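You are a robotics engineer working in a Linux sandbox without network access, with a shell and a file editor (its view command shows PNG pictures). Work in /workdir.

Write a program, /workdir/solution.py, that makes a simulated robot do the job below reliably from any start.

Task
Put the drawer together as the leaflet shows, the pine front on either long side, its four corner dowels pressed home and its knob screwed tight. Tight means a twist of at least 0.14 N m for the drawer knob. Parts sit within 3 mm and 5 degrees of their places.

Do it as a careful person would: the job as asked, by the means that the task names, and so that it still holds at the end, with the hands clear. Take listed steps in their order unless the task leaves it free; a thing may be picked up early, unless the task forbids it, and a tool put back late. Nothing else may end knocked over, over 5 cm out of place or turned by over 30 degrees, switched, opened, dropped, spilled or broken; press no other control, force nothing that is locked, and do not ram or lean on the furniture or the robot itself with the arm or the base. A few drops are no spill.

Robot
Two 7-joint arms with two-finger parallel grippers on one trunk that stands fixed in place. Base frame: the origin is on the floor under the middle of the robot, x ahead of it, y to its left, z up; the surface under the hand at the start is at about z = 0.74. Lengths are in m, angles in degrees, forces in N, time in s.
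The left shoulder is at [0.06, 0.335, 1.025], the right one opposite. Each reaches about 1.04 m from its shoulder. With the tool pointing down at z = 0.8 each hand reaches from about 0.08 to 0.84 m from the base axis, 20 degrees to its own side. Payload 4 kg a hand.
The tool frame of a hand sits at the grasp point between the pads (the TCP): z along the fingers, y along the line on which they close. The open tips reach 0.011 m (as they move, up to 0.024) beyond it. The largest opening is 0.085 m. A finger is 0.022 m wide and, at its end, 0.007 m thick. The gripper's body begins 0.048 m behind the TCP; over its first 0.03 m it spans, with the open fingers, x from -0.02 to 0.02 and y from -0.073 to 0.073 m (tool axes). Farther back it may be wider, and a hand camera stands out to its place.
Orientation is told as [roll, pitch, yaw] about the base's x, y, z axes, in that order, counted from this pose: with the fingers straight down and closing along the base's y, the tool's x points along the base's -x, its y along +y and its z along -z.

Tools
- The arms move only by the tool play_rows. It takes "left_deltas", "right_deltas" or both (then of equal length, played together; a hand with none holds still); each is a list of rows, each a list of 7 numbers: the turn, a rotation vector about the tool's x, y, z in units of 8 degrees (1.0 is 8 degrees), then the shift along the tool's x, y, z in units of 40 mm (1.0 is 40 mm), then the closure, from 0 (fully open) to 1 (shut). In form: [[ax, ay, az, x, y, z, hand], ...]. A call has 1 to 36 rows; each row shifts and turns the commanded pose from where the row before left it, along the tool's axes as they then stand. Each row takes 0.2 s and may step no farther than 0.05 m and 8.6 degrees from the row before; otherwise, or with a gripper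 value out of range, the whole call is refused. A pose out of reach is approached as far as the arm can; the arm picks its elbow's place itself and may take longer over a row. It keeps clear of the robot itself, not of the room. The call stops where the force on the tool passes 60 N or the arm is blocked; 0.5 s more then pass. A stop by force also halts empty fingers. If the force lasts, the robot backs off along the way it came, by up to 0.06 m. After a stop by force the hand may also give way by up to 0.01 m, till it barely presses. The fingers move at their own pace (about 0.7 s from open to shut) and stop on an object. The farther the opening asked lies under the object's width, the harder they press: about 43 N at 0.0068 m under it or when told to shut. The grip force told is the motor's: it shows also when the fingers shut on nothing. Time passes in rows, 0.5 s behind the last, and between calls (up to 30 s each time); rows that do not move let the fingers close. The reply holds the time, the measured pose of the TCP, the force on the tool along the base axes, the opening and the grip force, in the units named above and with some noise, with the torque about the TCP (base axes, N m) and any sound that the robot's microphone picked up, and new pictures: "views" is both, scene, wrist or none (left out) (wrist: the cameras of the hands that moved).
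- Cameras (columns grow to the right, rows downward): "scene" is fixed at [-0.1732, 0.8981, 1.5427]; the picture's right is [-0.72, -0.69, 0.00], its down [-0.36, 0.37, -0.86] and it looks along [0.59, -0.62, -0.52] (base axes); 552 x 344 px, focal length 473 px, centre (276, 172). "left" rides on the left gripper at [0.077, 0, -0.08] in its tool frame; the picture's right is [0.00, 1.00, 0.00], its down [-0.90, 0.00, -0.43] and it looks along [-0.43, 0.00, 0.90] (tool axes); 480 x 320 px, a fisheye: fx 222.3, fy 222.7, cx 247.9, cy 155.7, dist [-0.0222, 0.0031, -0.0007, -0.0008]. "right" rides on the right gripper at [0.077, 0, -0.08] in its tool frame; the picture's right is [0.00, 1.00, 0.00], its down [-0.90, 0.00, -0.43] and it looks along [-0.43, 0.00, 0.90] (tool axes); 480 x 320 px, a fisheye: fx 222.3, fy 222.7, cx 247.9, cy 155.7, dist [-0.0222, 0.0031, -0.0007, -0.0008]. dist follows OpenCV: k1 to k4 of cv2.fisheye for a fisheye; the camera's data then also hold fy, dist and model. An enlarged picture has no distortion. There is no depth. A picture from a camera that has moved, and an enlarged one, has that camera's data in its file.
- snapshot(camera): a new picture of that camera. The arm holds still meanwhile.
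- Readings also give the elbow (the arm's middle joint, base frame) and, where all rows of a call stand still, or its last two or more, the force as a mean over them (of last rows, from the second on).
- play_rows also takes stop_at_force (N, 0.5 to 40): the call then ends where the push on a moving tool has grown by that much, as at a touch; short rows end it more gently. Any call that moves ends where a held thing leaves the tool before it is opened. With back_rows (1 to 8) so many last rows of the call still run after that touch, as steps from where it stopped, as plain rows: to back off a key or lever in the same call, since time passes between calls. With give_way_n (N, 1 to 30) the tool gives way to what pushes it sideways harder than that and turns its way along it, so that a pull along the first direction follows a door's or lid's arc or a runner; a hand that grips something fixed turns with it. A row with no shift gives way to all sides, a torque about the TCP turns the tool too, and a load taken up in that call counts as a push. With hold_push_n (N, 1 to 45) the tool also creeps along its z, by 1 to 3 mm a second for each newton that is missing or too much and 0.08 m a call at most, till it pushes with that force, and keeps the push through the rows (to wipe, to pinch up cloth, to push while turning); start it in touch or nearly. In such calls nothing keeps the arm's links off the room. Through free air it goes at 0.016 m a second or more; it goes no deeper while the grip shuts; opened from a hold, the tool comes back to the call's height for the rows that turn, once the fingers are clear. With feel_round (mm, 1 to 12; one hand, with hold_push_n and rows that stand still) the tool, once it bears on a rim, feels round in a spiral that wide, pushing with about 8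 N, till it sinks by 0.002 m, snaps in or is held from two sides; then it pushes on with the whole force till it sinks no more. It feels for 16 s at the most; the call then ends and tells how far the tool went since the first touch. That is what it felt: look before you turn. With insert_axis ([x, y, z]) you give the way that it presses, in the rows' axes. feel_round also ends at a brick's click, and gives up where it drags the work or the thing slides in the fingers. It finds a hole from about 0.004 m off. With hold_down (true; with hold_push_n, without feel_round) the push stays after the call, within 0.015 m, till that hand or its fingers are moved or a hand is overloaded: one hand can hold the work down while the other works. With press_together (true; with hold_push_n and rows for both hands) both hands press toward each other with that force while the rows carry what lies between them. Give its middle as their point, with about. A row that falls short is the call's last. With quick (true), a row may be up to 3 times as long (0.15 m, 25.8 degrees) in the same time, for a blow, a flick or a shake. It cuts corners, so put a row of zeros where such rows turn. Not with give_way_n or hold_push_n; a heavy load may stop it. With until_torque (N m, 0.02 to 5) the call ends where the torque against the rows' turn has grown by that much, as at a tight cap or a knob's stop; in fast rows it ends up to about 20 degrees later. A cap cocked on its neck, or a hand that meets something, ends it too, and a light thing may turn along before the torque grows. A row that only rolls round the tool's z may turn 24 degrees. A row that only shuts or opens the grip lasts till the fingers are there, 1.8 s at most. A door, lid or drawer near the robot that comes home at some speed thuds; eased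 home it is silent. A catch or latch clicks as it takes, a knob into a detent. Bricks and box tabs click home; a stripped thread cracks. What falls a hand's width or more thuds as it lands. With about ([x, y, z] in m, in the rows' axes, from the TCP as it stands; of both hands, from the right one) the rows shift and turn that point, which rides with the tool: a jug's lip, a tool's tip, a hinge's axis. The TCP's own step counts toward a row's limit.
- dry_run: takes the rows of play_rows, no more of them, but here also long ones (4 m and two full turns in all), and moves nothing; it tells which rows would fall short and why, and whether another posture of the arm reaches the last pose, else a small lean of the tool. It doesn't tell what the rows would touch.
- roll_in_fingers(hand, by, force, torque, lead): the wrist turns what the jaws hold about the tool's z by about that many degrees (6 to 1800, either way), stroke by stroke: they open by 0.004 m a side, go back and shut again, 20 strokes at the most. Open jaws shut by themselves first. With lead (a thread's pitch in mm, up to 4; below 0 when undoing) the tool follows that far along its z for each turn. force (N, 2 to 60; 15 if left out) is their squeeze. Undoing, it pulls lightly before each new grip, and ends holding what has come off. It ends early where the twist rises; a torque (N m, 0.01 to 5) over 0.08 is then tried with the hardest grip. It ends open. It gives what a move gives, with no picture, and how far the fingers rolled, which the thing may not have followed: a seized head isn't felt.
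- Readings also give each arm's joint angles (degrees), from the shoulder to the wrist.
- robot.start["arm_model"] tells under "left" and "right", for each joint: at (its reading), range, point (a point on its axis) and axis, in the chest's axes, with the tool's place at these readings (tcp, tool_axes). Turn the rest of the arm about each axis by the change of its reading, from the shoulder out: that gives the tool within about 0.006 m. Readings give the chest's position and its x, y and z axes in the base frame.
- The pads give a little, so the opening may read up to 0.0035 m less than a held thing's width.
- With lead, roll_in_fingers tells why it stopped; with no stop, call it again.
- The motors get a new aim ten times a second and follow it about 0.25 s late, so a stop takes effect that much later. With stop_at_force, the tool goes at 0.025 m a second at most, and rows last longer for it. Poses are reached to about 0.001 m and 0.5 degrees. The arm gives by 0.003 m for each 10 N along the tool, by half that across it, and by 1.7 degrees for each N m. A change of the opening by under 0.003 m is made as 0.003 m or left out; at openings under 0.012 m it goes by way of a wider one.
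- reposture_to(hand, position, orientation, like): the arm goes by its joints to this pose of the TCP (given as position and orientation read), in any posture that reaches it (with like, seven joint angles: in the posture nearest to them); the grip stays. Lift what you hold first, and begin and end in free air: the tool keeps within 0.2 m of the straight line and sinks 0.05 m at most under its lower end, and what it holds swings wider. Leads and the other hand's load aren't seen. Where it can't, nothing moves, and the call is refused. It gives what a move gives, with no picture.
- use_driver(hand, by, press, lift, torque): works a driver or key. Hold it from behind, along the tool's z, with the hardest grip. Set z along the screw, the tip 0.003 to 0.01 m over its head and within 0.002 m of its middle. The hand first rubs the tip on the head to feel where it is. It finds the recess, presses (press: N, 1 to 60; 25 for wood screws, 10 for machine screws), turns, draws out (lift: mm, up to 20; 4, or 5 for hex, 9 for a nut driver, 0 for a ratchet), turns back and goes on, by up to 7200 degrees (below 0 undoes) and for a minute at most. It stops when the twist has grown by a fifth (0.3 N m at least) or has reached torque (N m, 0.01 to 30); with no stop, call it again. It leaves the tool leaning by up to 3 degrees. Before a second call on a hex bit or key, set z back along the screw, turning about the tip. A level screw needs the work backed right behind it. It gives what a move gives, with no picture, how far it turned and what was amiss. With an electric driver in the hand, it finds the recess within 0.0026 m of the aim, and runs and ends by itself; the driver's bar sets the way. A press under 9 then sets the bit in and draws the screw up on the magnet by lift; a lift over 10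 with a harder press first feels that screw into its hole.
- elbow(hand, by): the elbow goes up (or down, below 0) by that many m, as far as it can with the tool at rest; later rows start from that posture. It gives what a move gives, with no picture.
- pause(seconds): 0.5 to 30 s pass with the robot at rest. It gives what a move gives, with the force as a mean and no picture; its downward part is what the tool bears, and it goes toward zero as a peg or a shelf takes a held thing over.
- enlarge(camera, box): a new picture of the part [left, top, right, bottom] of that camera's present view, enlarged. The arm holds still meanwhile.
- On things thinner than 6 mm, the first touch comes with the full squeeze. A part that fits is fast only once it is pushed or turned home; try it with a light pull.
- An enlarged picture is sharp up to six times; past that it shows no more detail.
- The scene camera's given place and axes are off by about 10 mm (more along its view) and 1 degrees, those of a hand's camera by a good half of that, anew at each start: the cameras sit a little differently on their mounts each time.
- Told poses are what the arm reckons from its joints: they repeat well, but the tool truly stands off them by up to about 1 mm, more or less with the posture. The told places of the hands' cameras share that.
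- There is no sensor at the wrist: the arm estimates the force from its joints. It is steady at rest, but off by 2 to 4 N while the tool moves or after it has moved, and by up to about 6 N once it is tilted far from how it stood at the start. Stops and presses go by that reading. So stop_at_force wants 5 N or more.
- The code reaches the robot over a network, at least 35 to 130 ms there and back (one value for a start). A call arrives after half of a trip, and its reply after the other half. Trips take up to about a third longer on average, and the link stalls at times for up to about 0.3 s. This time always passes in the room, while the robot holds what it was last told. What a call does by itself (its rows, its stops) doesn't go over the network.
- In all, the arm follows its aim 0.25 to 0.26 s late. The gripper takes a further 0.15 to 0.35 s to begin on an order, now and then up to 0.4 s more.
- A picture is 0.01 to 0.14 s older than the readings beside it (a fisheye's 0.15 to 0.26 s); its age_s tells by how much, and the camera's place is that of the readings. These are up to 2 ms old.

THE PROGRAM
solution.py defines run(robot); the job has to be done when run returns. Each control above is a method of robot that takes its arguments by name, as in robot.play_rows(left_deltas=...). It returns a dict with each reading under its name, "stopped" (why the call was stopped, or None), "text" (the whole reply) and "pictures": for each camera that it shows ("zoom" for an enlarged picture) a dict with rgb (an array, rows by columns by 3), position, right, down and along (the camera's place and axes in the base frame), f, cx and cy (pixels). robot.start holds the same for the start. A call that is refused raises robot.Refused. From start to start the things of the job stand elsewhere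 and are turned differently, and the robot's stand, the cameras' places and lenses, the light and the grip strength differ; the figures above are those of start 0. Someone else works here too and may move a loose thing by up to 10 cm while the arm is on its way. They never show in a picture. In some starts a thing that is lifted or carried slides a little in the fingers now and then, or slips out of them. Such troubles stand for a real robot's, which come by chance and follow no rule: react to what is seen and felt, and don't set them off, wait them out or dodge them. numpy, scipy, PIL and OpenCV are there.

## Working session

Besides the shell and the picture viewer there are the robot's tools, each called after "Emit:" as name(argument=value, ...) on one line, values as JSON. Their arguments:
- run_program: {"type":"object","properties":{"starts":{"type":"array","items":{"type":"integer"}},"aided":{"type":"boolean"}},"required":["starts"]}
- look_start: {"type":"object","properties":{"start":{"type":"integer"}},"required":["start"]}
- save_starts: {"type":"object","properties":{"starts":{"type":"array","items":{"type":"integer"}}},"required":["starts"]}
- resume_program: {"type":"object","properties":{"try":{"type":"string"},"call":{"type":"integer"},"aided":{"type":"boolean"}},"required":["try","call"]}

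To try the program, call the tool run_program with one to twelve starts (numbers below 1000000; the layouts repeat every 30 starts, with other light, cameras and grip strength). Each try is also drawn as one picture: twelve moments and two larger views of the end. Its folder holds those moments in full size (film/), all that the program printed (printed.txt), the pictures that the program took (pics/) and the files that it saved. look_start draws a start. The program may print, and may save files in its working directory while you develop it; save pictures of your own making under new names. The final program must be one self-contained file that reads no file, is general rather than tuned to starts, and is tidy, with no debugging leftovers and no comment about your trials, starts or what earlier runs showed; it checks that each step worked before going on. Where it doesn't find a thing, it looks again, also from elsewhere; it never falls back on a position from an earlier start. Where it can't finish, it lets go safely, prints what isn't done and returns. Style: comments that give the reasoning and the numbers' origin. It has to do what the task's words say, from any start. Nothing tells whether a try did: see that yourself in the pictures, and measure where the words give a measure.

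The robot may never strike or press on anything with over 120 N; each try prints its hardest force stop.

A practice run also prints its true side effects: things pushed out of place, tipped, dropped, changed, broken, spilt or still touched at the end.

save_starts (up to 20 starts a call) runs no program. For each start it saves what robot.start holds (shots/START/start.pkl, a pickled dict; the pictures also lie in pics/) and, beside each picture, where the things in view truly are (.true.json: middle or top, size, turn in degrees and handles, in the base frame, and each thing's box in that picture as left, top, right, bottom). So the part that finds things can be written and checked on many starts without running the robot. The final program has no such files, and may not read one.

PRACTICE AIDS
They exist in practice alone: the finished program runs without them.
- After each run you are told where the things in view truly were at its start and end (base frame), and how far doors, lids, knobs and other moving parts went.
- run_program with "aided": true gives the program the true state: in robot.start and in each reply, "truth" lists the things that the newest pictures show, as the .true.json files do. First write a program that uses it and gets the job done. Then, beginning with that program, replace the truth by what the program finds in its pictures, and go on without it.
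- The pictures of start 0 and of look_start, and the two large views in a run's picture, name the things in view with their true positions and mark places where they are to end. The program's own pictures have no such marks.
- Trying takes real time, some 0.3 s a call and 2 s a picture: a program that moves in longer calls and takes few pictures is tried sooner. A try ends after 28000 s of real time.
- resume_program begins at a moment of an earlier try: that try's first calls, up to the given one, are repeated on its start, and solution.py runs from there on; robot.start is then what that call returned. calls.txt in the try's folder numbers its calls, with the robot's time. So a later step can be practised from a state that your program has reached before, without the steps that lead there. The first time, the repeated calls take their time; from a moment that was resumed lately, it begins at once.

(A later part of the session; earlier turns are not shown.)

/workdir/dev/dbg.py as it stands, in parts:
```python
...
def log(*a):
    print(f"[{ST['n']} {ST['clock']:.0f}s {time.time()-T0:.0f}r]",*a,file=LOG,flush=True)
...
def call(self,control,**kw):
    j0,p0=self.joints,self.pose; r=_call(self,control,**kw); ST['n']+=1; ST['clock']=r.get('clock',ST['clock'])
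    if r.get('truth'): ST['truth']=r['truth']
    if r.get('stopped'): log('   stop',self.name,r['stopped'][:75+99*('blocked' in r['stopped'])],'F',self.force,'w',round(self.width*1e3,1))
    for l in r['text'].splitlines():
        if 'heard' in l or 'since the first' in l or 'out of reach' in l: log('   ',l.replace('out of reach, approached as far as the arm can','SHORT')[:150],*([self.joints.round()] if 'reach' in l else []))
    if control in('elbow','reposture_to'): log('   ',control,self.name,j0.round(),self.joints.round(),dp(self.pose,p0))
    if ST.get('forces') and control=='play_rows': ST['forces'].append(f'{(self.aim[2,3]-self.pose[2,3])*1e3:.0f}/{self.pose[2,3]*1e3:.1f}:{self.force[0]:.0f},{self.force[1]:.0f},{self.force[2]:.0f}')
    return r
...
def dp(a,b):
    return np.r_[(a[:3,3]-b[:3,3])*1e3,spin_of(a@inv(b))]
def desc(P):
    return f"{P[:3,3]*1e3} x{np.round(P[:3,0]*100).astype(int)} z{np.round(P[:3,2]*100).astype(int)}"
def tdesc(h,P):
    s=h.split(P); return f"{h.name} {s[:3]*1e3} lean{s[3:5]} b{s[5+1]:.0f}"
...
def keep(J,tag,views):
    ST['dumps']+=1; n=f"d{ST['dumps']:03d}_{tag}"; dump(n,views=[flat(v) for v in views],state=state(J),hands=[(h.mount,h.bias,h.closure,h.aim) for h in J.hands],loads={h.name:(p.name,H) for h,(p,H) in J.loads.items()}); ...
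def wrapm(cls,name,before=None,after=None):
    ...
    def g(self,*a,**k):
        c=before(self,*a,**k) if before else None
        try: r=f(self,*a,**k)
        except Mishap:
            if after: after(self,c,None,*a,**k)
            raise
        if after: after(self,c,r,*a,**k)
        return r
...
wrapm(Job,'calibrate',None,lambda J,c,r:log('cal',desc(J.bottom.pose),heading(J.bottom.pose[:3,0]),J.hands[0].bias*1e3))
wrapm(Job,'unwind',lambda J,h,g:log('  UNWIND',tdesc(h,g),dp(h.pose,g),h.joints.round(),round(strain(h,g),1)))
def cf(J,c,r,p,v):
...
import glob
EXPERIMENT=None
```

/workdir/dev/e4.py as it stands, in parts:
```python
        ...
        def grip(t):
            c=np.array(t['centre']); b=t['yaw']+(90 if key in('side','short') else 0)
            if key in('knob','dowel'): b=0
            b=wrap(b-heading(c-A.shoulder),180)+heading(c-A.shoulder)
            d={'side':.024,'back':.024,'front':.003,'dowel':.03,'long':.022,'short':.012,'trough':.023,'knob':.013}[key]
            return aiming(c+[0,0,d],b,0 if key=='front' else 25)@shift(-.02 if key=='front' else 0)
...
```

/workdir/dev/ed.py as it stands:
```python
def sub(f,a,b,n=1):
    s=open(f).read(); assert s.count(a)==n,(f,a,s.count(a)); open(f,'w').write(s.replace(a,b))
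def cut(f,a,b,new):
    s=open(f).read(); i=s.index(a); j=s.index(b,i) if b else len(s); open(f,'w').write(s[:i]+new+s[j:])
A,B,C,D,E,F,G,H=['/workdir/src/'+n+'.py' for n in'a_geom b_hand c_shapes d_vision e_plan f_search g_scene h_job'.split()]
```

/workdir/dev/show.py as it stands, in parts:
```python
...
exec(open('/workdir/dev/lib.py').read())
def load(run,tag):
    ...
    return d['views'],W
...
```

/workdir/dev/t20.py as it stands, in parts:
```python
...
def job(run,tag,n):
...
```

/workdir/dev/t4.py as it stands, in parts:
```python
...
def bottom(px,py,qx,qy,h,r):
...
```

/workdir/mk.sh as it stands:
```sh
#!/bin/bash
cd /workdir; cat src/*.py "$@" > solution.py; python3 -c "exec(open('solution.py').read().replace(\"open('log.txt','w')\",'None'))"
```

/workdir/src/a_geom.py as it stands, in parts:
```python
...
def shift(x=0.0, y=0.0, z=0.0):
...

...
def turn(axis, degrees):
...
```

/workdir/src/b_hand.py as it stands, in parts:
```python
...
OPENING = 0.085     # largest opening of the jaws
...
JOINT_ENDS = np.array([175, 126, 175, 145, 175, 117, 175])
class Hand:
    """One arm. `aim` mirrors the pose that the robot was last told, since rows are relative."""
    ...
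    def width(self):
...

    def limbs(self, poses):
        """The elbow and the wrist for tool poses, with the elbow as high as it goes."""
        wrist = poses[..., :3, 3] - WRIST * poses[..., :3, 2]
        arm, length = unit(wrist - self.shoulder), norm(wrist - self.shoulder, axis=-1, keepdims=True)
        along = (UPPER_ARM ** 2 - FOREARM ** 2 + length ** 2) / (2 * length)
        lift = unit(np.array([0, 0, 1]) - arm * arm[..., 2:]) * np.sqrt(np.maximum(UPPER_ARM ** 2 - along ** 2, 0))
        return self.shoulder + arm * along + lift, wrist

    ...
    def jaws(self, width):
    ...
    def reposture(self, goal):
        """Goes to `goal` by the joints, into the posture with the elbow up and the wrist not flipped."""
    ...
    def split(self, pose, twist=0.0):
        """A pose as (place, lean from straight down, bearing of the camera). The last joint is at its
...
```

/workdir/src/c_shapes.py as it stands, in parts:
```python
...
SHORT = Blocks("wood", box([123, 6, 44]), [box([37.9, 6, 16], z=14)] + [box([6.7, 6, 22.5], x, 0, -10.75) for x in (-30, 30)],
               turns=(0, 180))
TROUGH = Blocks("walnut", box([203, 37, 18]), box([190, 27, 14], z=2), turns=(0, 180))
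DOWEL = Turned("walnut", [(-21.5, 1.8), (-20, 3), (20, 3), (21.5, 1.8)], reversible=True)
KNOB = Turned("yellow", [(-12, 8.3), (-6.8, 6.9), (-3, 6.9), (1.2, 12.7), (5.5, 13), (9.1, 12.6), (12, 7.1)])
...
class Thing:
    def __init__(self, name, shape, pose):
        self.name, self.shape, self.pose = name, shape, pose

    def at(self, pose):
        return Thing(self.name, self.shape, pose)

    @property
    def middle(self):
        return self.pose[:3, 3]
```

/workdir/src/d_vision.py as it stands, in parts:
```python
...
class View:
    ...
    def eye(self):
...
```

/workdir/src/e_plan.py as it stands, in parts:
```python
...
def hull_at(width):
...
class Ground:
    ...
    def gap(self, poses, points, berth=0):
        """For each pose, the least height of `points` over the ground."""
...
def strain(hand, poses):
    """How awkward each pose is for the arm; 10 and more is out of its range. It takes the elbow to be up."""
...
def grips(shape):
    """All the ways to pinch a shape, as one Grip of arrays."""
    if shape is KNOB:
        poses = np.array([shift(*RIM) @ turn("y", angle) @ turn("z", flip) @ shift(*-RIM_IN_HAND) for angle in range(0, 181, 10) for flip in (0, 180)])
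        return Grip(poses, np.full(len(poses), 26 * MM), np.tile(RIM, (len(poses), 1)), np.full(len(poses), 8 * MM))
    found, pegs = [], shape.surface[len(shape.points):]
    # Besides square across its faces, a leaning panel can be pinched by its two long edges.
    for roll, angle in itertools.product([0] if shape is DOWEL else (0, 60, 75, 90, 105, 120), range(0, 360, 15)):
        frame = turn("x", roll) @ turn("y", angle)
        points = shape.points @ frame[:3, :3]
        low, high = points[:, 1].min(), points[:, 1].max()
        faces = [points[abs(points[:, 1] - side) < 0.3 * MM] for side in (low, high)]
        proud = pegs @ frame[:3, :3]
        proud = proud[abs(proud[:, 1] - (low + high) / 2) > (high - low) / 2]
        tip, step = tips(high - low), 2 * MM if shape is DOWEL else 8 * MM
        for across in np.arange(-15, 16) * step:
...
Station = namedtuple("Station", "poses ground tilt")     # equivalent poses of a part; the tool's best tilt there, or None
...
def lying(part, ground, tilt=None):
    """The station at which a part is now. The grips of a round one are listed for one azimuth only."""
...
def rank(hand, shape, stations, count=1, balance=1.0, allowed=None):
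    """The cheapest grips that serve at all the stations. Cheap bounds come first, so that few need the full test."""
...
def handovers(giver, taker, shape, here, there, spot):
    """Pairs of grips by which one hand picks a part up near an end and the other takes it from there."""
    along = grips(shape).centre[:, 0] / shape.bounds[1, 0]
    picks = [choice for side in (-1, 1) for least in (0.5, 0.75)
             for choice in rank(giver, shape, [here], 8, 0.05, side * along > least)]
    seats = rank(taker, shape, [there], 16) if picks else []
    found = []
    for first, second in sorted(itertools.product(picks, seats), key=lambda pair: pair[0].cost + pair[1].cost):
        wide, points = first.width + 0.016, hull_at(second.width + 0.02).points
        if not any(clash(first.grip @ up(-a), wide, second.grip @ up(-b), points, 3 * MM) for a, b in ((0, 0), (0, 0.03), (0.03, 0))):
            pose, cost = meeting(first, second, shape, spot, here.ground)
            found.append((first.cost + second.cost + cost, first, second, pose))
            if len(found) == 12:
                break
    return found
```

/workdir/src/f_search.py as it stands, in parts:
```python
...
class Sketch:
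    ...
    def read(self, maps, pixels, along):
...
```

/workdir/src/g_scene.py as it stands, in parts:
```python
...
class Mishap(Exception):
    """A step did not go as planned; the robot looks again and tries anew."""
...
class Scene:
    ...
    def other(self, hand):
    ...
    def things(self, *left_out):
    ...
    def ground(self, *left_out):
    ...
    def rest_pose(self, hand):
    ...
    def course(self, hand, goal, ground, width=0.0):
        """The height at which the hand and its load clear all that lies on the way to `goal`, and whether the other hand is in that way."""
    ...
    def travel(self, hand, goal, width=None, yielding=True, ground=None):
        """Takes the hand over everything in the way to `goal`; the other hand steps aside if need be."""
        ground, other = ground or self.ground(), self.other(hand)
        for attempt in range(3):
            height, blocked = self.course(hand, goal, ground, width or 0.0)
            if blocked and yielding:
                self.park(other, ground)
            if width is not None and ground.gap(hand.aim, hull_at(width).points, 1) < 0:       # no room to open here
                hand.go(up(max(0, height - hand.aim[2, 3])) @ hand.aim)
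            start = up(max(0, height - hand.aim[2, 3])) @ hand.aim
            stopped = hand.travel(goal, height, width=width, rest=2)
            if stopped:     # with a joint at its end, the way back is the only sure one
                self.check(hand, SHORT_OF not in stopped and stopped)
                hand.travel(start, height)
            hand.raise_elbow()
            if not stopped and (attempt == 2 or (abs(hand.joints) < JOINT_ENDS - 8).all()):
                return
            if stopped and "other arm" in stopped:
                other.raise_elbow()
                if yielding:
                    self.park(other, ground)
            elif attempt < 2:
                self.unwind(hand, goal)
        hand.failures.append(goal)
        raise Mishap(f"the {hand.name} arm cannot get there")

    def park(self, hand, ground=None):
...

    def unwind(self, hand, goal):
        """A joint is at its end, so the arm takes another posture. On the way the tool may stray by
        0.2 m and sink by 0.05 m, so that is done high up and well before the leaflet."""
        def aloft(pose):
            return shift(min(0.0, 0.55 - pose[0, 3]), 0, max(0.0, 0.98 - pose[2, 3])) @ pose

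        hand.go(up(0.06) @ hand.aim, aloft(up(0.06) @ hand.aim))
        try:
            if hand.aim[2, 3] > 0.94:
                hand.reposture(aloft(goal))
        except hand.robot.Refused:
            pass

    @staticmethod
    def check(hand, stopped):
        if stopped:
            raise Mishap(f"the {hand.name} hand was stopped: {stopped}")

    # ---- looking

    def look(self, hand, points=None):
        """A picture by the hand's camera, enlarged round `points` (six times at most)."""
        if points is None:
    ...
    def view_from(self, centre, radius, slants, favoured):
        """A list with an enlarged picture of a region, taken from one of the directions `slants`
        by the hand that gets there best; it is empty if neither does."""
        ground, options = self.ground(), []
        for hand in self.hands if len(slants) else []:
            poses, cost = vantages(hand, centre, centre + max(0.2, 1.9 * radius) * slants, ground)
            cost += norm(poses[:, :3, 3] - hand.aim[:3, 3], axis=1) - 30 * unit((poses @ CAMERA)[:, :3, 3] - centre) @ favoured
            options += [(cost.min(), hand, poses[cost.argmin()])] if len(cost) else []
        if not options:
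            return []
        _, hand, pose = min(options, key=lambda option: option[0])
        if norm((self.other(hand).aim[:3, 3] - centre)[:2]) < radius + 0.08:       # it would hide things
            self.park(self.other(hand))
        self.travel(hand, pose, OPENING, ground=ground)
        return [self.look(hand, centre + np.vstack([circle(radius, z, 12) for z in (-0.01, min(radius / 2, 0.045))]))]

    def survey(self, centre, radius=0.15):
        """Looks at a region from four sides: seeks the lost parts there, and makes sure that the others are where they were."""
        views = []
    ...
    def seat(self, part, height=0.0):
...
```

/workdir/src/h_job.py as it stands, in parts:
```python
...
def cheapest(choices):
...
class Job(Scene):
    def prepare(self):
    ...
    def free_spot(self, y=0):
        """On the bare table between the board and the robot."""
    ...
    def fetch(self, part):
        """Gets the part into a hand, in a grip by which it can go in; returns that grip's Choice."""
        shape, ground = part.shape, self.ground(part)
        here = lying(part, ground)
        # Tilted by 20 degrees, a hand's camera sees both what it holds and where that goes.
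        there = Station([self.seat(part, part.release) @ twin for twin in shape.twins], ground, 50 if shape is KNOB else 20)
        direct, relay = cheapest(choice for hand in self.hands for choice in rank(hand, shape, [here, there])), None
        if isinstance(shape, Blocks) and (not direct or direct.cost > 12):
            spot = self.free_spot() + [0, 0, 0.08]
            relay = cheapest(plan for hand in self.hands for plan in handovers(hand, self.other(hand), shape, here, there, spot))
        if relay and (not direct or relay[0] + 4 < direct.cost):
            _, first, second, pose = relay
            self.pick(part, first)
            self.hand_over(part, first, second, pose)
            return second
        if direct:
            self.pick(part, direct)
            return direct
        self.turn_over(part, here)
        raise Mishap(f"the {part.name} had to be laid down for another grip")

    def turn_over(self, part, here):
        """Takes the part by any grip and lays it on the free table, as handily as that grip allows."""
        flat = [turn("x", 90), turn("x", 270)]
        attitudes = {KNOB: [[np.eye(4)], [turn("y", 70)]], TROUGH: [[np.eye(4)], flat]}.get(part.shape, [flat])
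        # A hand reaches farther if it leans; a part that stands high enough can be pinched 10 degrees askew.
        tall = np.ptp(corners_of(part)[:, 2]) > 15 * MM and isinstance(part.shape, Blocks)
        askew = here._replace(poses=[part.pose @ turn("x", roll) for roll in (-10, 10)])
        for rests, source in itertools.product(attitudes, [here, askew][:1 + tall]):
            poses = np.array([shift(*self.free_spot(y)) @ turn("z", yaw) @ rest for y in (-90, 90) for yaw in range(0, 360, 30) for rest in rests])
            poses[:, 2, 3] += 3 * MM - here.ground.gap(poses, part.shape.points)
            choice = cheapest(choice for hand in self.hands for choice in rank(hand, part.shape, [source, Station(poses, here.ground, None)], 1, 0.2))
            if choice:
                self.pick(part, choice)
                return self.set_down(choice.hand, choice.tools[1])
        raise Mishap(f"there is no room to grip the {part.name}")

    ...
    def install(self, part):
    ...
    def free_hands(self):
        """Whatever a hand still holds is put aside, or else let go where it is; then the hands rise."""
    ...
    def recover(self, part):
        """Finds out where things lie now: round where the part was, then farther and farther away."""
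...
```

```bash
cd /workdir && cat > /tmp/e2.py <<'EOF'
exec(open('/workdir/dev/ed.py').read())
sub(B,'''    def limbs(self, poses):''','''    @property
    def wound(self):
        """Whether a joint is near its end, or soon will be: the wrist bent backward, with the forearm turned over."""
        joints = self.joints
        return (abs(joints) > JOINT_ENDS - 8).any() or (joints[5] < -10 and abs(joints[4]) > 105)

    def limbs(self, poses):''')
sub(G,"(attempt == 2 or (abs(hand.joints) < JOINT_ENDS - 8).all())","(attempt == 2 or not hand.wound)")
sub(G,"self.unwind(hand, goal)","self.unwind(hand)")
cut(G,"    def unwind(","    @staticmethod\n    def check",'''    def unwind(self, hand):
        """Takes up the usual posture again. On the way the tool may stray by 0.2 m and sink by 0.05 m, so that is done at the place of rest."""
        rest = self.rest_pose(hand)
        hand.travel(rest, max(rest[2, 3], hand.aim[2, 3] + 0.03))
        try:
            if hand.aim[2, 3] > rest[2, 3] - 0.04:
                hand.reposture(rest)
        except hand.robot.Refused as refusal:
            log("REFUSED", refusal)

''')
sub(G,'''        self.travel(hand, pose, OPENING, ground=ground)
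        return [self.look(''','''        try:
            self.travel(hand, pose, OPENING, ground=ground)
        except Mishap:
            return []
        return [self.look(''')
sub(H,'''{KNOB: [[np.eye(4)], [turn("y", 70)]], TROUGH''','''{DOWEL: [[turn("y", 90)]], KNOB: [[np.eye(4)], [turn("y", 70)]], TROUGH''')
sub(E,'''    # Besides square across its faces, a leaning panel can be pinched by its two long edges.
    for roll, angle in itertools.product([0] if shape is DOWEL else (0, 60, 75, 90, 105, 120), range(0, 360, 15)):''','''    # Besides square across its faces, a leaning panel can be pinched by its two long edges, and a dowel by its ends.
    for roll, angle in [*itertools.product([0] if shape is DOWEL else (0, 60, 75, 90, 105, 120), range(0, 360, 15)), *[(90, 90)] * (shape is DOWEL)]:''')
sub('/workdir/dev/dbg.py',"wrapm(Job,'unwind',lambda J,h,g:log('  UNWIND',tdesc(h,g),dp(h.pose,g),h.joints.round(),round(strain(h,g),1)))","wrapm(Job,'unwind',lambda J,h:log('  UNWIND',tdesc(h,h.aim),h.joints.round()))")
sub('/workdir/dev/dbg.py',"if 'heard' in l or 'since the first' in l or 'out of reach' in l:","if control!='elbow' and ('heard' in l or 'since the first' in l or 'out of reach' in l):")
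sub('/workdir/dev/dbg.py',"if control in('elbow','reposture_to')","if control in('reposture_to',)")
sub('/workdir/dev/dbg.py',"EXPERIMENT=None\n","")
EOF
python3 /tmp/e2.py; cat > dev/t31.py <<'EOF'
exec(open('/workdir/dev/t20.py').read().split("if 't20'")[0])
import time
J=job('038_start25','d024',25); p=J.parts[6]; p.lost=False
G=grips(DOWEL); print(len(G.pose),np.unique(G.width.round(4),return_counts=True))
rng=np.random.default_rng(0)
for name,pos in (('table',J.free_spot(90)+[0,0,.003]),('table',J.free_spot(-90)+[0,0,.003]),('inside',J.bottom.middle+[0,0,.003]),('inside',J.bottom.middle+[0.04,0.06,.003])):
  for yaw in range(0,180,30):
    p.pose=shift(*pos)@turn('z',yaw)@turn('y',90); g=J.ground(p); here=lying(p,g); t=time.time()
    there=Station([J.seat(p,p.release)@t for t in p.shape.twins],g,20)
    c=cheapest(c for h in J.hands for c in rank(h,DOWEL,[here,there])); c2=cheapest(c for h in J.hands for c in rank(h,DOWEL,[here],1,.2))
    print(name,yaw,c and (round(c.cost,1),c.hand.name,[round(np.degrees(np.arccos(-t[2,2]))) for t in c.tools],(c.grip[:3,3]*1e3).round(1),round(g.gap(c.tools[0],hull_at(.006).finger_points)[0]*1e3,1)),c2 and (round(c2.cost,1),round(c2.width*1e3)),round(time.time()-t,1))
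EOF
./mk.sh dev/dbg.py; python3 dev/t31.py
```

```text
5070 (array([0.01, 0.04]), array([4980,   90]))
table 0 None (np.float64(1.0), 6) 0.9
table 30 None (np.float64(1.0), 6) 0.8
table 60 None (np.float64(1.1), 6) 0.8
table 90 None (np.float64(1.0), 6) 0.8
table 120 None (np.float64(1.0), 6) 0.8
table 150 None (np.float64(1.0), 6) 0.8
table 0 None (np.float64(0.9), 6) 0.8
table 30 None (np.float64(0.9), 6) 0.7
table 60 None (np.float64(0.9), 6) 0.8
table 90 None (np.float64(0.9), 6) 0.8
table 120 None (np.float64(0.9), 6) 0.7
table 150 None (np.float64(0.9), 6) 0.8
inside 0 None (np.float64(0.9), 6) 0.7
inside 30 None (np.float64(0.9), 6) 0.8
inside 60 None (np.float64(0.9), 6) 0.9
inside 90 None (np.float64(0.9), 6) 0.8
inside 120 None (np.float64(0.9), 6) 0.8
inside 150 None (np.float64(0.9), 6) 0.7
inside 0 None (np.float64(3.4), 6) 0.8
inside 30 None (np.float64(8.4), 6) 0.8
inside 60 None None 0.8
inside 90 None None 0.8
inside 120 None None 0.8
inside 150 None None 0.8
```

```bash
cd /workdir && cat > /tmp/e3.py <<'EOF'
exec(open('/workdir/dev/ed.py').read())
sub(E,"    along = grips(shape).centre[:, 0] / shape.bounds[1, 0]\n","    along = grips(shape).centre[:, shape.bounds[1].argmax()] / shape.bounds[1].max()\n")
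sub(H,"if isinstance(shape, Blocks) and (not direct or direct.cost > 12):","if shape is not KNOB and (not direct or direct.cost > 12):")
EOF
python3 /tmp/e3.py; cat > dev/t31.py <<'EOF'
exec(open('/workdir/dev/t20.py').read().split("if 't20'")[0])
import time
J=job('038_start25','d024',25); p=J.parts[6]; p.lost=False
for name,pos in (('real',np.array([.6932,.229,.758])),('table',J.free_spot(90)+[0,0,.003]),('table',J.free_spot(-90)+[0,0,.003]),('inside',J.bottom.middle+[0,0,.003])):
  for yaw in (25,90,140):
    p.pose=shift(*pos)@turn('z',yaw)@turn('y',90); g=J.ground(p); here=lying(p,g); t=time.time()
    there=Station([J.seat(p,p.release)@t for t in p.shape.twins],g,20)
    r=cheapest(plan for hand in J.hands for plan in handovers(hand, J.other(hand), DOWEL, here, there, J.free_spot()+[0,0,.08]))
    print(name,yaw,r and (round(r[0],1),r[1].hand.name,round(r[1].cost,1),(r[1].grip[:3,3]*1e3).round(1),r[1].grip[:3,2].round(2),round(r[2].cost,1),(r[2].grip[:3,3]*1e3).round(1),r[2].grip[:3,2].round(2),(r[3]@r[1].grip)[:3,2].round(1),(r[3]@r[2].grip)[:3,2].round(1),r[3][:3,3].round(2)),round(time.time()-t,1))
EOF
./mk.sh dev/dbg.py; python3 dev/t31.py
cat > dev/stress.py <<'EOF'
# development harness: drops parts on purpose by opening the jaws on the way
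_rows=Hand.rows
def rows(self,goals,step,degrees):
    r,a=_rows(self,goals,step,degrees)
    if ST.get('drop') is not None and len(r)>3:
        k=int(ST['drop']*(len(r)-3)); ST['drop']=None; ST['dropped']=True
        for row in r[k:]: row[6]=float(np.clip(1-(self.width+.012)/OPENING,0,1))
        del r[k+4:]; del a[k+5:]
    return r,a
Hand.rows=rows
_put=Job.put_in
def put_in(J,p,c):
    if ST['drops'].get(p.name,0)>0:
        ST['drops'][p.name]-=1; ST['drop']=f=ST['rng'].random(); h=c.hand
        twin=inv(J.seat(p,p.release))@c.tools[-1]@inv(c.grip); goal=J.seat(p,p.entry+.016)@twin@inv(J.loads[h][1])
        h.travel(goal,J.course(h,goal,J.ground())[0]); ST['drop']=None
        J.things(); log('DROP',p.name,round(f,2),(p.middle-J.bottom.middle)*1e3); h.jaws(0)
        raise Mishap('dropped')
    return _put(J,p,c)
Job.put_in=put_in
def stress(J,drops,seed,last='knob'):
    ST['drops']=drops; ST['rng']=np.random.default_rng(seed); skipped=[]; tries=dict.fromkeys(J.parts,0); budget={p:7+4*drops.get(p.name,0) for p in J.parts}
    todo=J.parts[:[p.name for p in J.parts].index(last)+1]
    while True:
        p=next((p for p in todo if not p.seated and p not in skipped),None)
        if p is None: break
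        tries[p]+=1
        if tries[p]>budget[p]:
            skipped.append(p); log('SKIP',p.name,desc(p.pose),p.lost,keep(J,'skip',[])); print('SKIP',p.name)
            if p.shape not in (DOWEL,SHORT,TROUGH,KNOB): break
            continue
        try:
            if p.lost: raise Mishap('not found')
            J.install(p)
        except Mishap as m:
            if 'no room' in str(m): tries[p]+=budget[p]/2
            try: J.recover(p); tries[p]+=3*p.lost
            except Mishap as m2: log('FURTHER',m2)
            T=[t for t in ST['truth'] if p.name.split()[0] in t['name']]
            log('  now',p.name,p.lost,(p.middle-J.bottom.middle)*1e3,'truth',[(np.array(t['centre'])-J.bottom.middle).round(3).tolist() for t in T if norm(np.array(t['centre'])-p.middle)<.03 or p.lost])
    J.free_hands()
    for h in J.hands: J.park(h)
    print('left:',[p.name for p in todo if not p.seated])
def guarded(f):
    def g(robot):
        try: f(robot)
        except Exception: log(traceback.format_exc()); print(traceback.format_exc()[-600:])
        log('END')
    return g
EOF
cat > dev/s1.py <<'EOF'
@guarded
def run(robot):
    J=Job(robot); J.prepare(); seed=int(abs(robot.start['left_position'][0])*1e4)
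    stress(J,{f'dowel {n}':2 for n in (1,2,3,4)},seed,'dowel 4')
EOF
./mk.sh dev/dbg.py dev/stress.py dev/s1.py
```

```text
real 25 (np.float64(6.1), 'left', np.float64(3.0), array([-21.9,   0. ,  12. ]), array([1., 0., 0.]), np.float64(1.8), array([ -6.9,   0. , -28. ]), array([0.5 , 0.  , 0.87]), array([-0.1, -0.5, -0.9]), array([-0.2,  0.5, -0.8]), array([0.38, 0.11, 0.79])) 1.4
real 90 (np.float64(5.1), 'left', np.float64(2.0), array([-21.9,   0. ,  12. ]), array([1., 0., 0.]), np.float64(1.8), array([ -6.9,   0. , -28. ]), array([0.5 , 0.  , 0.87]), array([-0.1, -0.5, -0.9]), array([-0.2,  0.5, -0.8]), array([0.38, 0.11, 0.79])) 0.9
real 140 (np.float64(18.9), 'left', np.float64(13.4), array([-23.7,   0. ,  14.4]), array([0.97, 0.  , 0.26]), np.float64(1.8), array([  6.9,   0. , -28. ]), array([-0.5 ,  0.  ,  0.87]), array([-0.4, -0.7, -0.5]), array([-0.5,  0.8, -0.2]), array([0.38, 0.11, 0.87])) 1.0
table 25 (np.float64(4.3), 'left', np.float64(1.2), array([-21.9,   0. ,  12. ]), array([1., 0., 0.]), np.float64(1.8), array([ -6.9,   0. , -28. ]), array([0.5 , 0.  , 0.87]), array([-0.1, -0.5, -0.9]), array([-0.2,  0.5, -0.8]), array([0.38, 0.11, 0.79])) 1.4
table 90 (np.float64(4.3), 'left', np.float64(1.2), array([-21.9,   0. , -12. ]), array([1., 0., 0.]), np.float64(1.8), array([-6.9,  0. , 28. ]), array([ 0.5 ,  0.  , -0.87]), array([-0.1, -0.5, -0.8]), array([-0.2,  0.5, -0.9]), array([0.38, 0.11, 0.79])) 1.4
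table 140 (np.float64(4.2), 'left', np.float64(1.2), array([-21.9,   0. , -12. ]), array([1., 0., 0.]), np.float64(1.8), array([-6.9,  0. , 28. ]), array([ 0.5 ,  0.  , -0.87]), array([-0.1, -0.5, -0.8]), array([-0.2,  0.5, -0.9]), array([0.38, 0.11, 0.79])) 1.4
table 25 (np.float64(3.2), 'right', np.float64(1.1), array([ 21.9,   0. , -12. ]), array([-1.,  0., -0.]), np.float64(0.9), array([ 3.8,  0. , 29.5]), array([-0.26,  0.  , -0.97]), array([-0.2,  0.5, -0.8]), array([-0.2, -0.7, -0.7]), array([0.38, 0.11, 0.79])) 1.5
table 90 (np.float64(3.1), 'right', np.float64(1.1), array([ 21.9,   0. , -12. ]), array([-1.,  0., -0.]), np.float64(0.9), array([ 3.8,  0. , 29.5]), array([-0.26,  0.  , -0.97]), array([-0.2,  0.5, -0.8]), array([-0.2, -0.7, -0.7]), array([0.38, 0.11, 0.79])) 1.7
table 140 (np.float64(3.1), 'right', np.float64(1.1), array([ 21.9,   0. , -12. ]), array([-1.,  0., -0.]), np.float64(0.9), array([ 3.8,  0. , 29.5]), array([-0.26,  0.  , -0.97]), array([-0.1,  0.6, -0.8]), array([-0.2, -0.6, -0.7]), array([0.38, 0.11, 0.79])) 1.5
inside 25 (np.float64(4.2), 'left', np.float64(1.1), array([-21.9,   0. ,  12. ]), array([1., 0., 0.]), np.float64(1.8), array([ -6.9,   0. , -28. ]), array([0.5 , 0.  , 0.87]), array([-0.1, -0.5, -0.9]), array([-0.2,  0.5, -0.8]), array([0.38, 0.11, 0.79])) 1.6
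inside 90 (np.float64(4.1), 'left', np.float64(1.1), array([-21.9,   0. , -12. ]), array([1., 0., 0.]), np.float64(1.8), array([-6.9,  0. , 28. ]), array([ 0.5 ,  0.  , -0.87]), array([-0.1, -0.5, -0.8]), array([-0.2,  0.5, -0.9]), array([0.38, 0.11, 0.79])) 1.6
inside 140 (np.float64(4.1), 'left', np.float64(1.1), array([-21.9,   0. , -12. ]), array([1., 0., 0.]), np.float64(1.8), array([-6.9,  0. , 28. ]), array([ 0.5 ,  0.  , -0.87]), array([-0.1, -0.5, -0.8]), array([-0.2,  0.5, -0.9]), array([0.38, 0.11, 0.79])) 1.7
```

Emit:
run_program(starts=[2,16], aided=true)

```text
start 2: the program ran to its end; ended at 904 s after 478 calls; force stops 0; side effects: none; picture: runs/039_start2/film.png
truly, at the start (base frame, m): drawer side middle [0.75, 0.275, 0.782], turned -90.0 degrees; drawer side middle [0.75, 0.227, 0.782], turned 90.0 degrees; drawer back middle [0.67, -0.28, 0.782], turned 0.0 degrees; pine drawer front middle [0.67, -0.35, 0.779], turned 0.0 degrees; long divider middle [0.67, -0.2, 0.78], turned 0.0 degrees; long divider middle [0.67, -0.238, 0.78], turned 0.0 degrees; short divider middle [0.585, 0.275, 0.78], turned -90.0 degrees; short divider middle [0.585, 0.237, 0.78], turned -90.0 degrees; short divider middle [0.585, 0.199, 0.78], turned -90.0 degrees; short divider middle [0.585, 0.161, 0.78], turned -90.0 degrees; pencil trough middle [0.725, -0.011, 0.764], turned -89.0 degrees; drawer knob middle [0.545, 0.12, 0.767], turned -90.0 degrees; walnut dowel middle [0.715, 0.172, 0.78], turned -90.0 degrees; walnut dowel middle [0.765, 0.172, 0.78], turned -90.0 degrees; walnut dowel middle [0.715, 0.134, 0.78], turned -90.0 degrees; walnut dowel middle [0.765, 0.134, 0.78], turned -90.0 degrees
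truly, at the end (base frame, m): drawer side middle [0.75, 0.275, 0.782], turned -90.0 degrees; drawer side middle [0.615, -0.149, 0.788], turned 90.0 degrees; drawer back middle [0.67, -0.28, 0.782], turned 0.0 degrees; pine drawer front middle [0.67, -0.35, 0.779], turned 0.0 degrees; long divider middle [0.67, -0.2, 0.78], turned 0.0 degrees; long divider middle [0.67, -0.238, 0.78], turned 0.0 degrees; short divider middle [0.585, 0.275, 0.78], turned -90.0 degrees; short divider middle [0.585, 0.237, 0.78], turned -90.0 degrees; short divider middle [0.585, 0.199, 0.78], turned -90.0 degrees; short divider middle [0.585, 0.161, 0.78], turned -90.0 degrees; pencil trough middle [0.725, -0.011, 0.764], turned -89.0 degrees; drawer knob middle [0.545, 0.12, 0.767], turned -90.0 degrees
SKIP right side
left: ['right side', 'left side', 'back', 'front', 'dowel 1', 'dowel 2', 'dowel 3', 'dowel 4']

start 16: the program ran to its end; ended at 1106 s after 554 calls; force stops 0; side effects: none; picture: runs/039_start16/film.png
truly, at the start (base frame, m): drawer side middle [0.75, 0.425, 0.782], turned -90.0 degrees; drawer side middle [0.75, 0.377, 0.782], turned 90.0 degrees; drawer back middle [0.67, -0.13, 0.782], turned 0.0 degrees; pine drawer front middle [0.67, -0.2, 0.779], turned 0.0 degrees; long divider middle [0.67, -0.05, 0.78], turned 0.0 degrees; long divider middle [0.67, -0.088, 0.78], turned 0.0 degrees; short divider middle [0.585, 0.425, 0.78], turned -90.0 degrees; short divider middle [0.585, 0.387, 0.78], turned -90.0 degrees; short divider middle [0.585, 0.349, 0.78], turned -90.0 degrees; short divider middle [0.585, 0.311, 0.78], turned -90.0 degrees; pencil trough middle [0.787, 0.069, 0.764], turned 96.0 degrees; drawer knob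 middle [0.582, 0.272, 0.767], turned -127.0 degrees; walnut dowel middle [0.715, 0.284, 0.78], turned -90.0 degrees; drawer bottom middle [0.615, 0.11, 0.764], turned -90.0 degrees; drawer board middle [0.67, 0.11, 0.756], turned -90.0 degrees
truly, at the end (base frame, m): drawer side middle [0.616, 0.219, 0.788], turned -90.0 degrees; drawer side middle [0.616, 0.0, 0.788], turned 90.0 degrees; drawer back middle [0.68, 0.109, 0.788], turned 90.0 degrees; pine drawer front middle [0.546, 0.109, 0.788], turned -90.0 degrees; long divider middle [0.67, -0.05, 0.78], turned 0.0 degrees; long divider middle [0.67, -0.088, 0.78], turned 0.0 degrees; short divider middle [0.585, 0.425, 0.78], turned -90.0 degrees; short divider middle [0.585, 0.387, 0.78], turned -90.0 degrees; short divider middle [0.585, 0.349, 0.78], turned -90.0 degrees; short divider middle [0.585, 0.311, 0.78], turned -90.0 degrees; pencil trough middle [0.787, 0.069, 0.764], turned 96.0 degrees; drawer knob middle [0.582, 0.272, 0.767], turned -127.0 degrees; walnut dowel middle [0.552, 0.219, 0.792], turned 3.0 degrees; walnut dowel middle [0.543, -0.02, 0.758], turned 8.0 degrees
SKIP dowel 1
SKIP dowel 2
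SKIP dowel 3
left: ['dowel 1', 'dowel 2', 'dowel 3']
```

```bash
cd /workdir; grep -v -E "follow|flips|survey" runs/039_start2/log.txt | head -48 | cut -c1-190
```

```text
[28 68s 43r]   UNWIND left [596.4  72.7 856.7] lean[-44.7  -4.7] b-84 [ -6.  49. -18.  91. 132. -43. -64.]
[30 85s 52r]     reposture_to left [  40.    5.   62.  113.  175.  -65. -156.] [-28.   4. -12. 111.   1.  65.  16.] [ 0.5  1.3  0.8  0.2  0.1 -0.1]
[35 95s 59r] cal [613.  -36.9 763.8] x[100   0   0] z[  0   0 100] 0.23654572571460658 [ 1.7 -3.1  0.9]
[55 139s 89r]   confirm trough LOST [ 0.  0.  0. -0. -0. -0.] [426.  29.] 
[55 139s 92r]   seek trough ('[722.6  -7.6 763.3] x[ -2 100   0] z[ -3   0 100]', [379.99, 0.83]) d001_seek
[66 171s 113r]   register [-0.3 -0.6 -0.  -0.3  0.   0.1] [-0.9  0.5  0.1 -0.   0.   0.1] [ 1.1 -1.2 -0.9 -0.1  0.   0.2] [ 1.5  2.1  0.1 -0.   0.3  0.1]
[66 171s 113r]   confirm right side  [-0.  -0.2  0.2  0.1 -0.1 -0.1] [232.  61.] 
[66 171s 114r]   confirm left side  [-0.1  0.1  0.1  0.5 -0.  -0.1] [252.  58.] 
[66 171s 114r]   confirm dowel 1  [-0.1 -0.4  0.1 -0.   0.   0. ] [24. 60.] 
[66 171s 114r]   confirm dowel 2 LOST [ 0.  0.  0. -0.  0.  0.] [28. 51.] 
[66 171s 114r]   confirm dowel 3  [-0.  -0.2  0.1 -0.2 -0.  -0. ] [26. 61.] 
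[66 171s 114r]   confirm short divider 1  [-0.1 -0.  -0.1  0.1 -0.   0. ] [230.  64.] 
[66 171s 114r]   confirm short divider 3  [-0.   0.2  0.1  0.4 -0.   0.1] [210.  65.] 
[66 171s 114r]   confirm short divider 4  [0.  0.1 0.1 0.3 0.1 0.1] [209.  60.] 
[66 171s 114r]   confirm knob  [-0.2 -0.  -0.2  0.3 -0.   0. ] [55. 57.] 
[68 176s 120r]   seek dowel 2 NOT FOUND d002_seek
[68 176s 120r] INSTALL right side [746.2 230.3 782. ] x[100   0   0] z[  0   0 100]
[68 176s 120r]  pick cost 1.8 w12 [7. 7.] grip [-6.7  0.  27.5] x[87  0 50] z[ 50   0 -87] | left [739.5 230.3 809.5] lean[  0.2 -30.1] b0 left [ 606.4 -146.2  815.3] lean[  0.2 -30. ] b0
[70 183s 125r]   confirm right side LOST [ 0.  0.  0.  0. -0.  0.] [52. 41.] d003_confirm
[70 183s 125r] RECOVER right side Mishap('the right side has moved')
[81 208s 143r]   register [-0.3 -0.2 -0.  -0.2  0.   0.1] [-0.9  0.7  0.2  0.   0.1  0. ] [ 1.   0.5 -0.3  0.1 -0.1  0.1] [ 2.5  5.6  0.4 -0.2  0.3  0.1]
[81 208s 147r]   seek right side ('[746.2 230.4 782.2] x[100   0   0] z[  0   0 100]', [221.88, 0.64]) d004_seek
[81 208s 147r]   seek dowel 2 NOT FOUND d004_seek
[81 208s 148r]   confirm left side  [ 0.  -0.2  0.3 -0.1 -0.   0. ] [239.  63.] 
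[81 208s 148r]   confirm dowel 1 LOST [ 0.  0.  0.  0.  0. -0.] [27. 49.] 
[81 208s 148r]   confirm dowel 3  [-0.1 -0.  -0.  -0.3  0.1 -0. ] [26. 58.] 
[81 208s 148r]   confirm dowel 4  [-0.1  0.1  0.1 -0.3 -0.   0. ] [24. 59.] 
[81 208s 149r]   seek dowel 1 NOT FOUND d005_seek
[95 245s 183r]   seek dowel 1 ('[761.6 137.6 780.3] x[100   1   0] z[  0   0 100]', [25.35, 0.67]) d006_seek
[95 245s 183r]   seek dowel 2 NOT FOUND d006_seek
[95 245s 183r]   confirm right side  [-0.  -0.  -0.   0.  -0.2 -0.1] [235.  58.] 
[95 245s 183r]   confirm left side LOST [ 0.  0.  0. -0. -0.  0.] [234.  53.] 
[95 245s 183r]   confirm short divider 3  [ 0.  -0.1  0.1  0.1 -0.  -0. ] [222.  63.] 
[95 245s 183r]   confirm short divider 4  [ 0.  -0.   0.1  0.2 -0.1  0. ] [198.  61.] 
[95 245s 183r]   confirm knob  [ 0.1 -0.1  0.   0.  -0.1 -0. ] [56. 59.] 
[95 245s 187r]   seek left side ('[745.9 275.7 782.6] x[-100    0   -1] z[-1 11 99]', [243.39, 0.58]) d007_seek
[104 268s 203r]   register [-0.5 -1.1  0.6 -0.1 -0.  -0.1] [-0.5  0.7  0.2  0.1  0.1 -0.1] [-1.1 -0.  -0.4 -0.   0.2  0.1] [ 1.1  4.1 -0.7 -0.3  0.3  0.1]
[104 268s 204r]   seek dowel 2 NOT FOUND d008_seek
[104 268s 204r]   confirm left side LOST [ 0.  0.  0.  0. -0. -0.] [229.  53.] 
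[104 268s 204r]   confirm short divider 4 LOST [ 0.  0.  0.  0. -0.  0.] [179.  45.] 
[104 268s 212r]   seek left side ('[746.4 266.1 782. ] x[-100    0    0] z[  0   0 100]', [230.89, 0.73]) d009_seek
[104 268s 212r]   seek short divider 4 ('[581.3 265.6 779.8] x[100   1   1] z[ -1  -1 100]', [182.14, 0.57]) d009_seek
[117 311s 242r]   seek dowel 2 ('[711.6 137.3 780.1] x[100   1   0] z[  0   1 100]', [27.43, 0.94]) d010_seek
[117 311s 242r]   confirm trough  [-0.2 -0.1  0.2 -0.   1.6  0. ] [369.  92.] 
[117 311s 242r]   now right side False [133.6 267.6  18.4] truth []
[117 311s 242r] INSTALL right side [746.1 230.4 782.2] x[100   0   0] z[  0   0 100]
[117 311s 242r]  pick cost 1.9 w12 [7. 7.] grip [-9.7  0.  32.7] x[87  0 50] z[ 50   0 -87] | left [736.4 230.2 814.9] lean[  0.3 -30.1] b0 left [ 603.4 -146.3  820.5] lean[  0.2 -30. ] b0
[119 316s 245r]   confirm right side LOST [ 0.  0.  0. -0.  0. -0.] [52. 42.] d011_confirm
```

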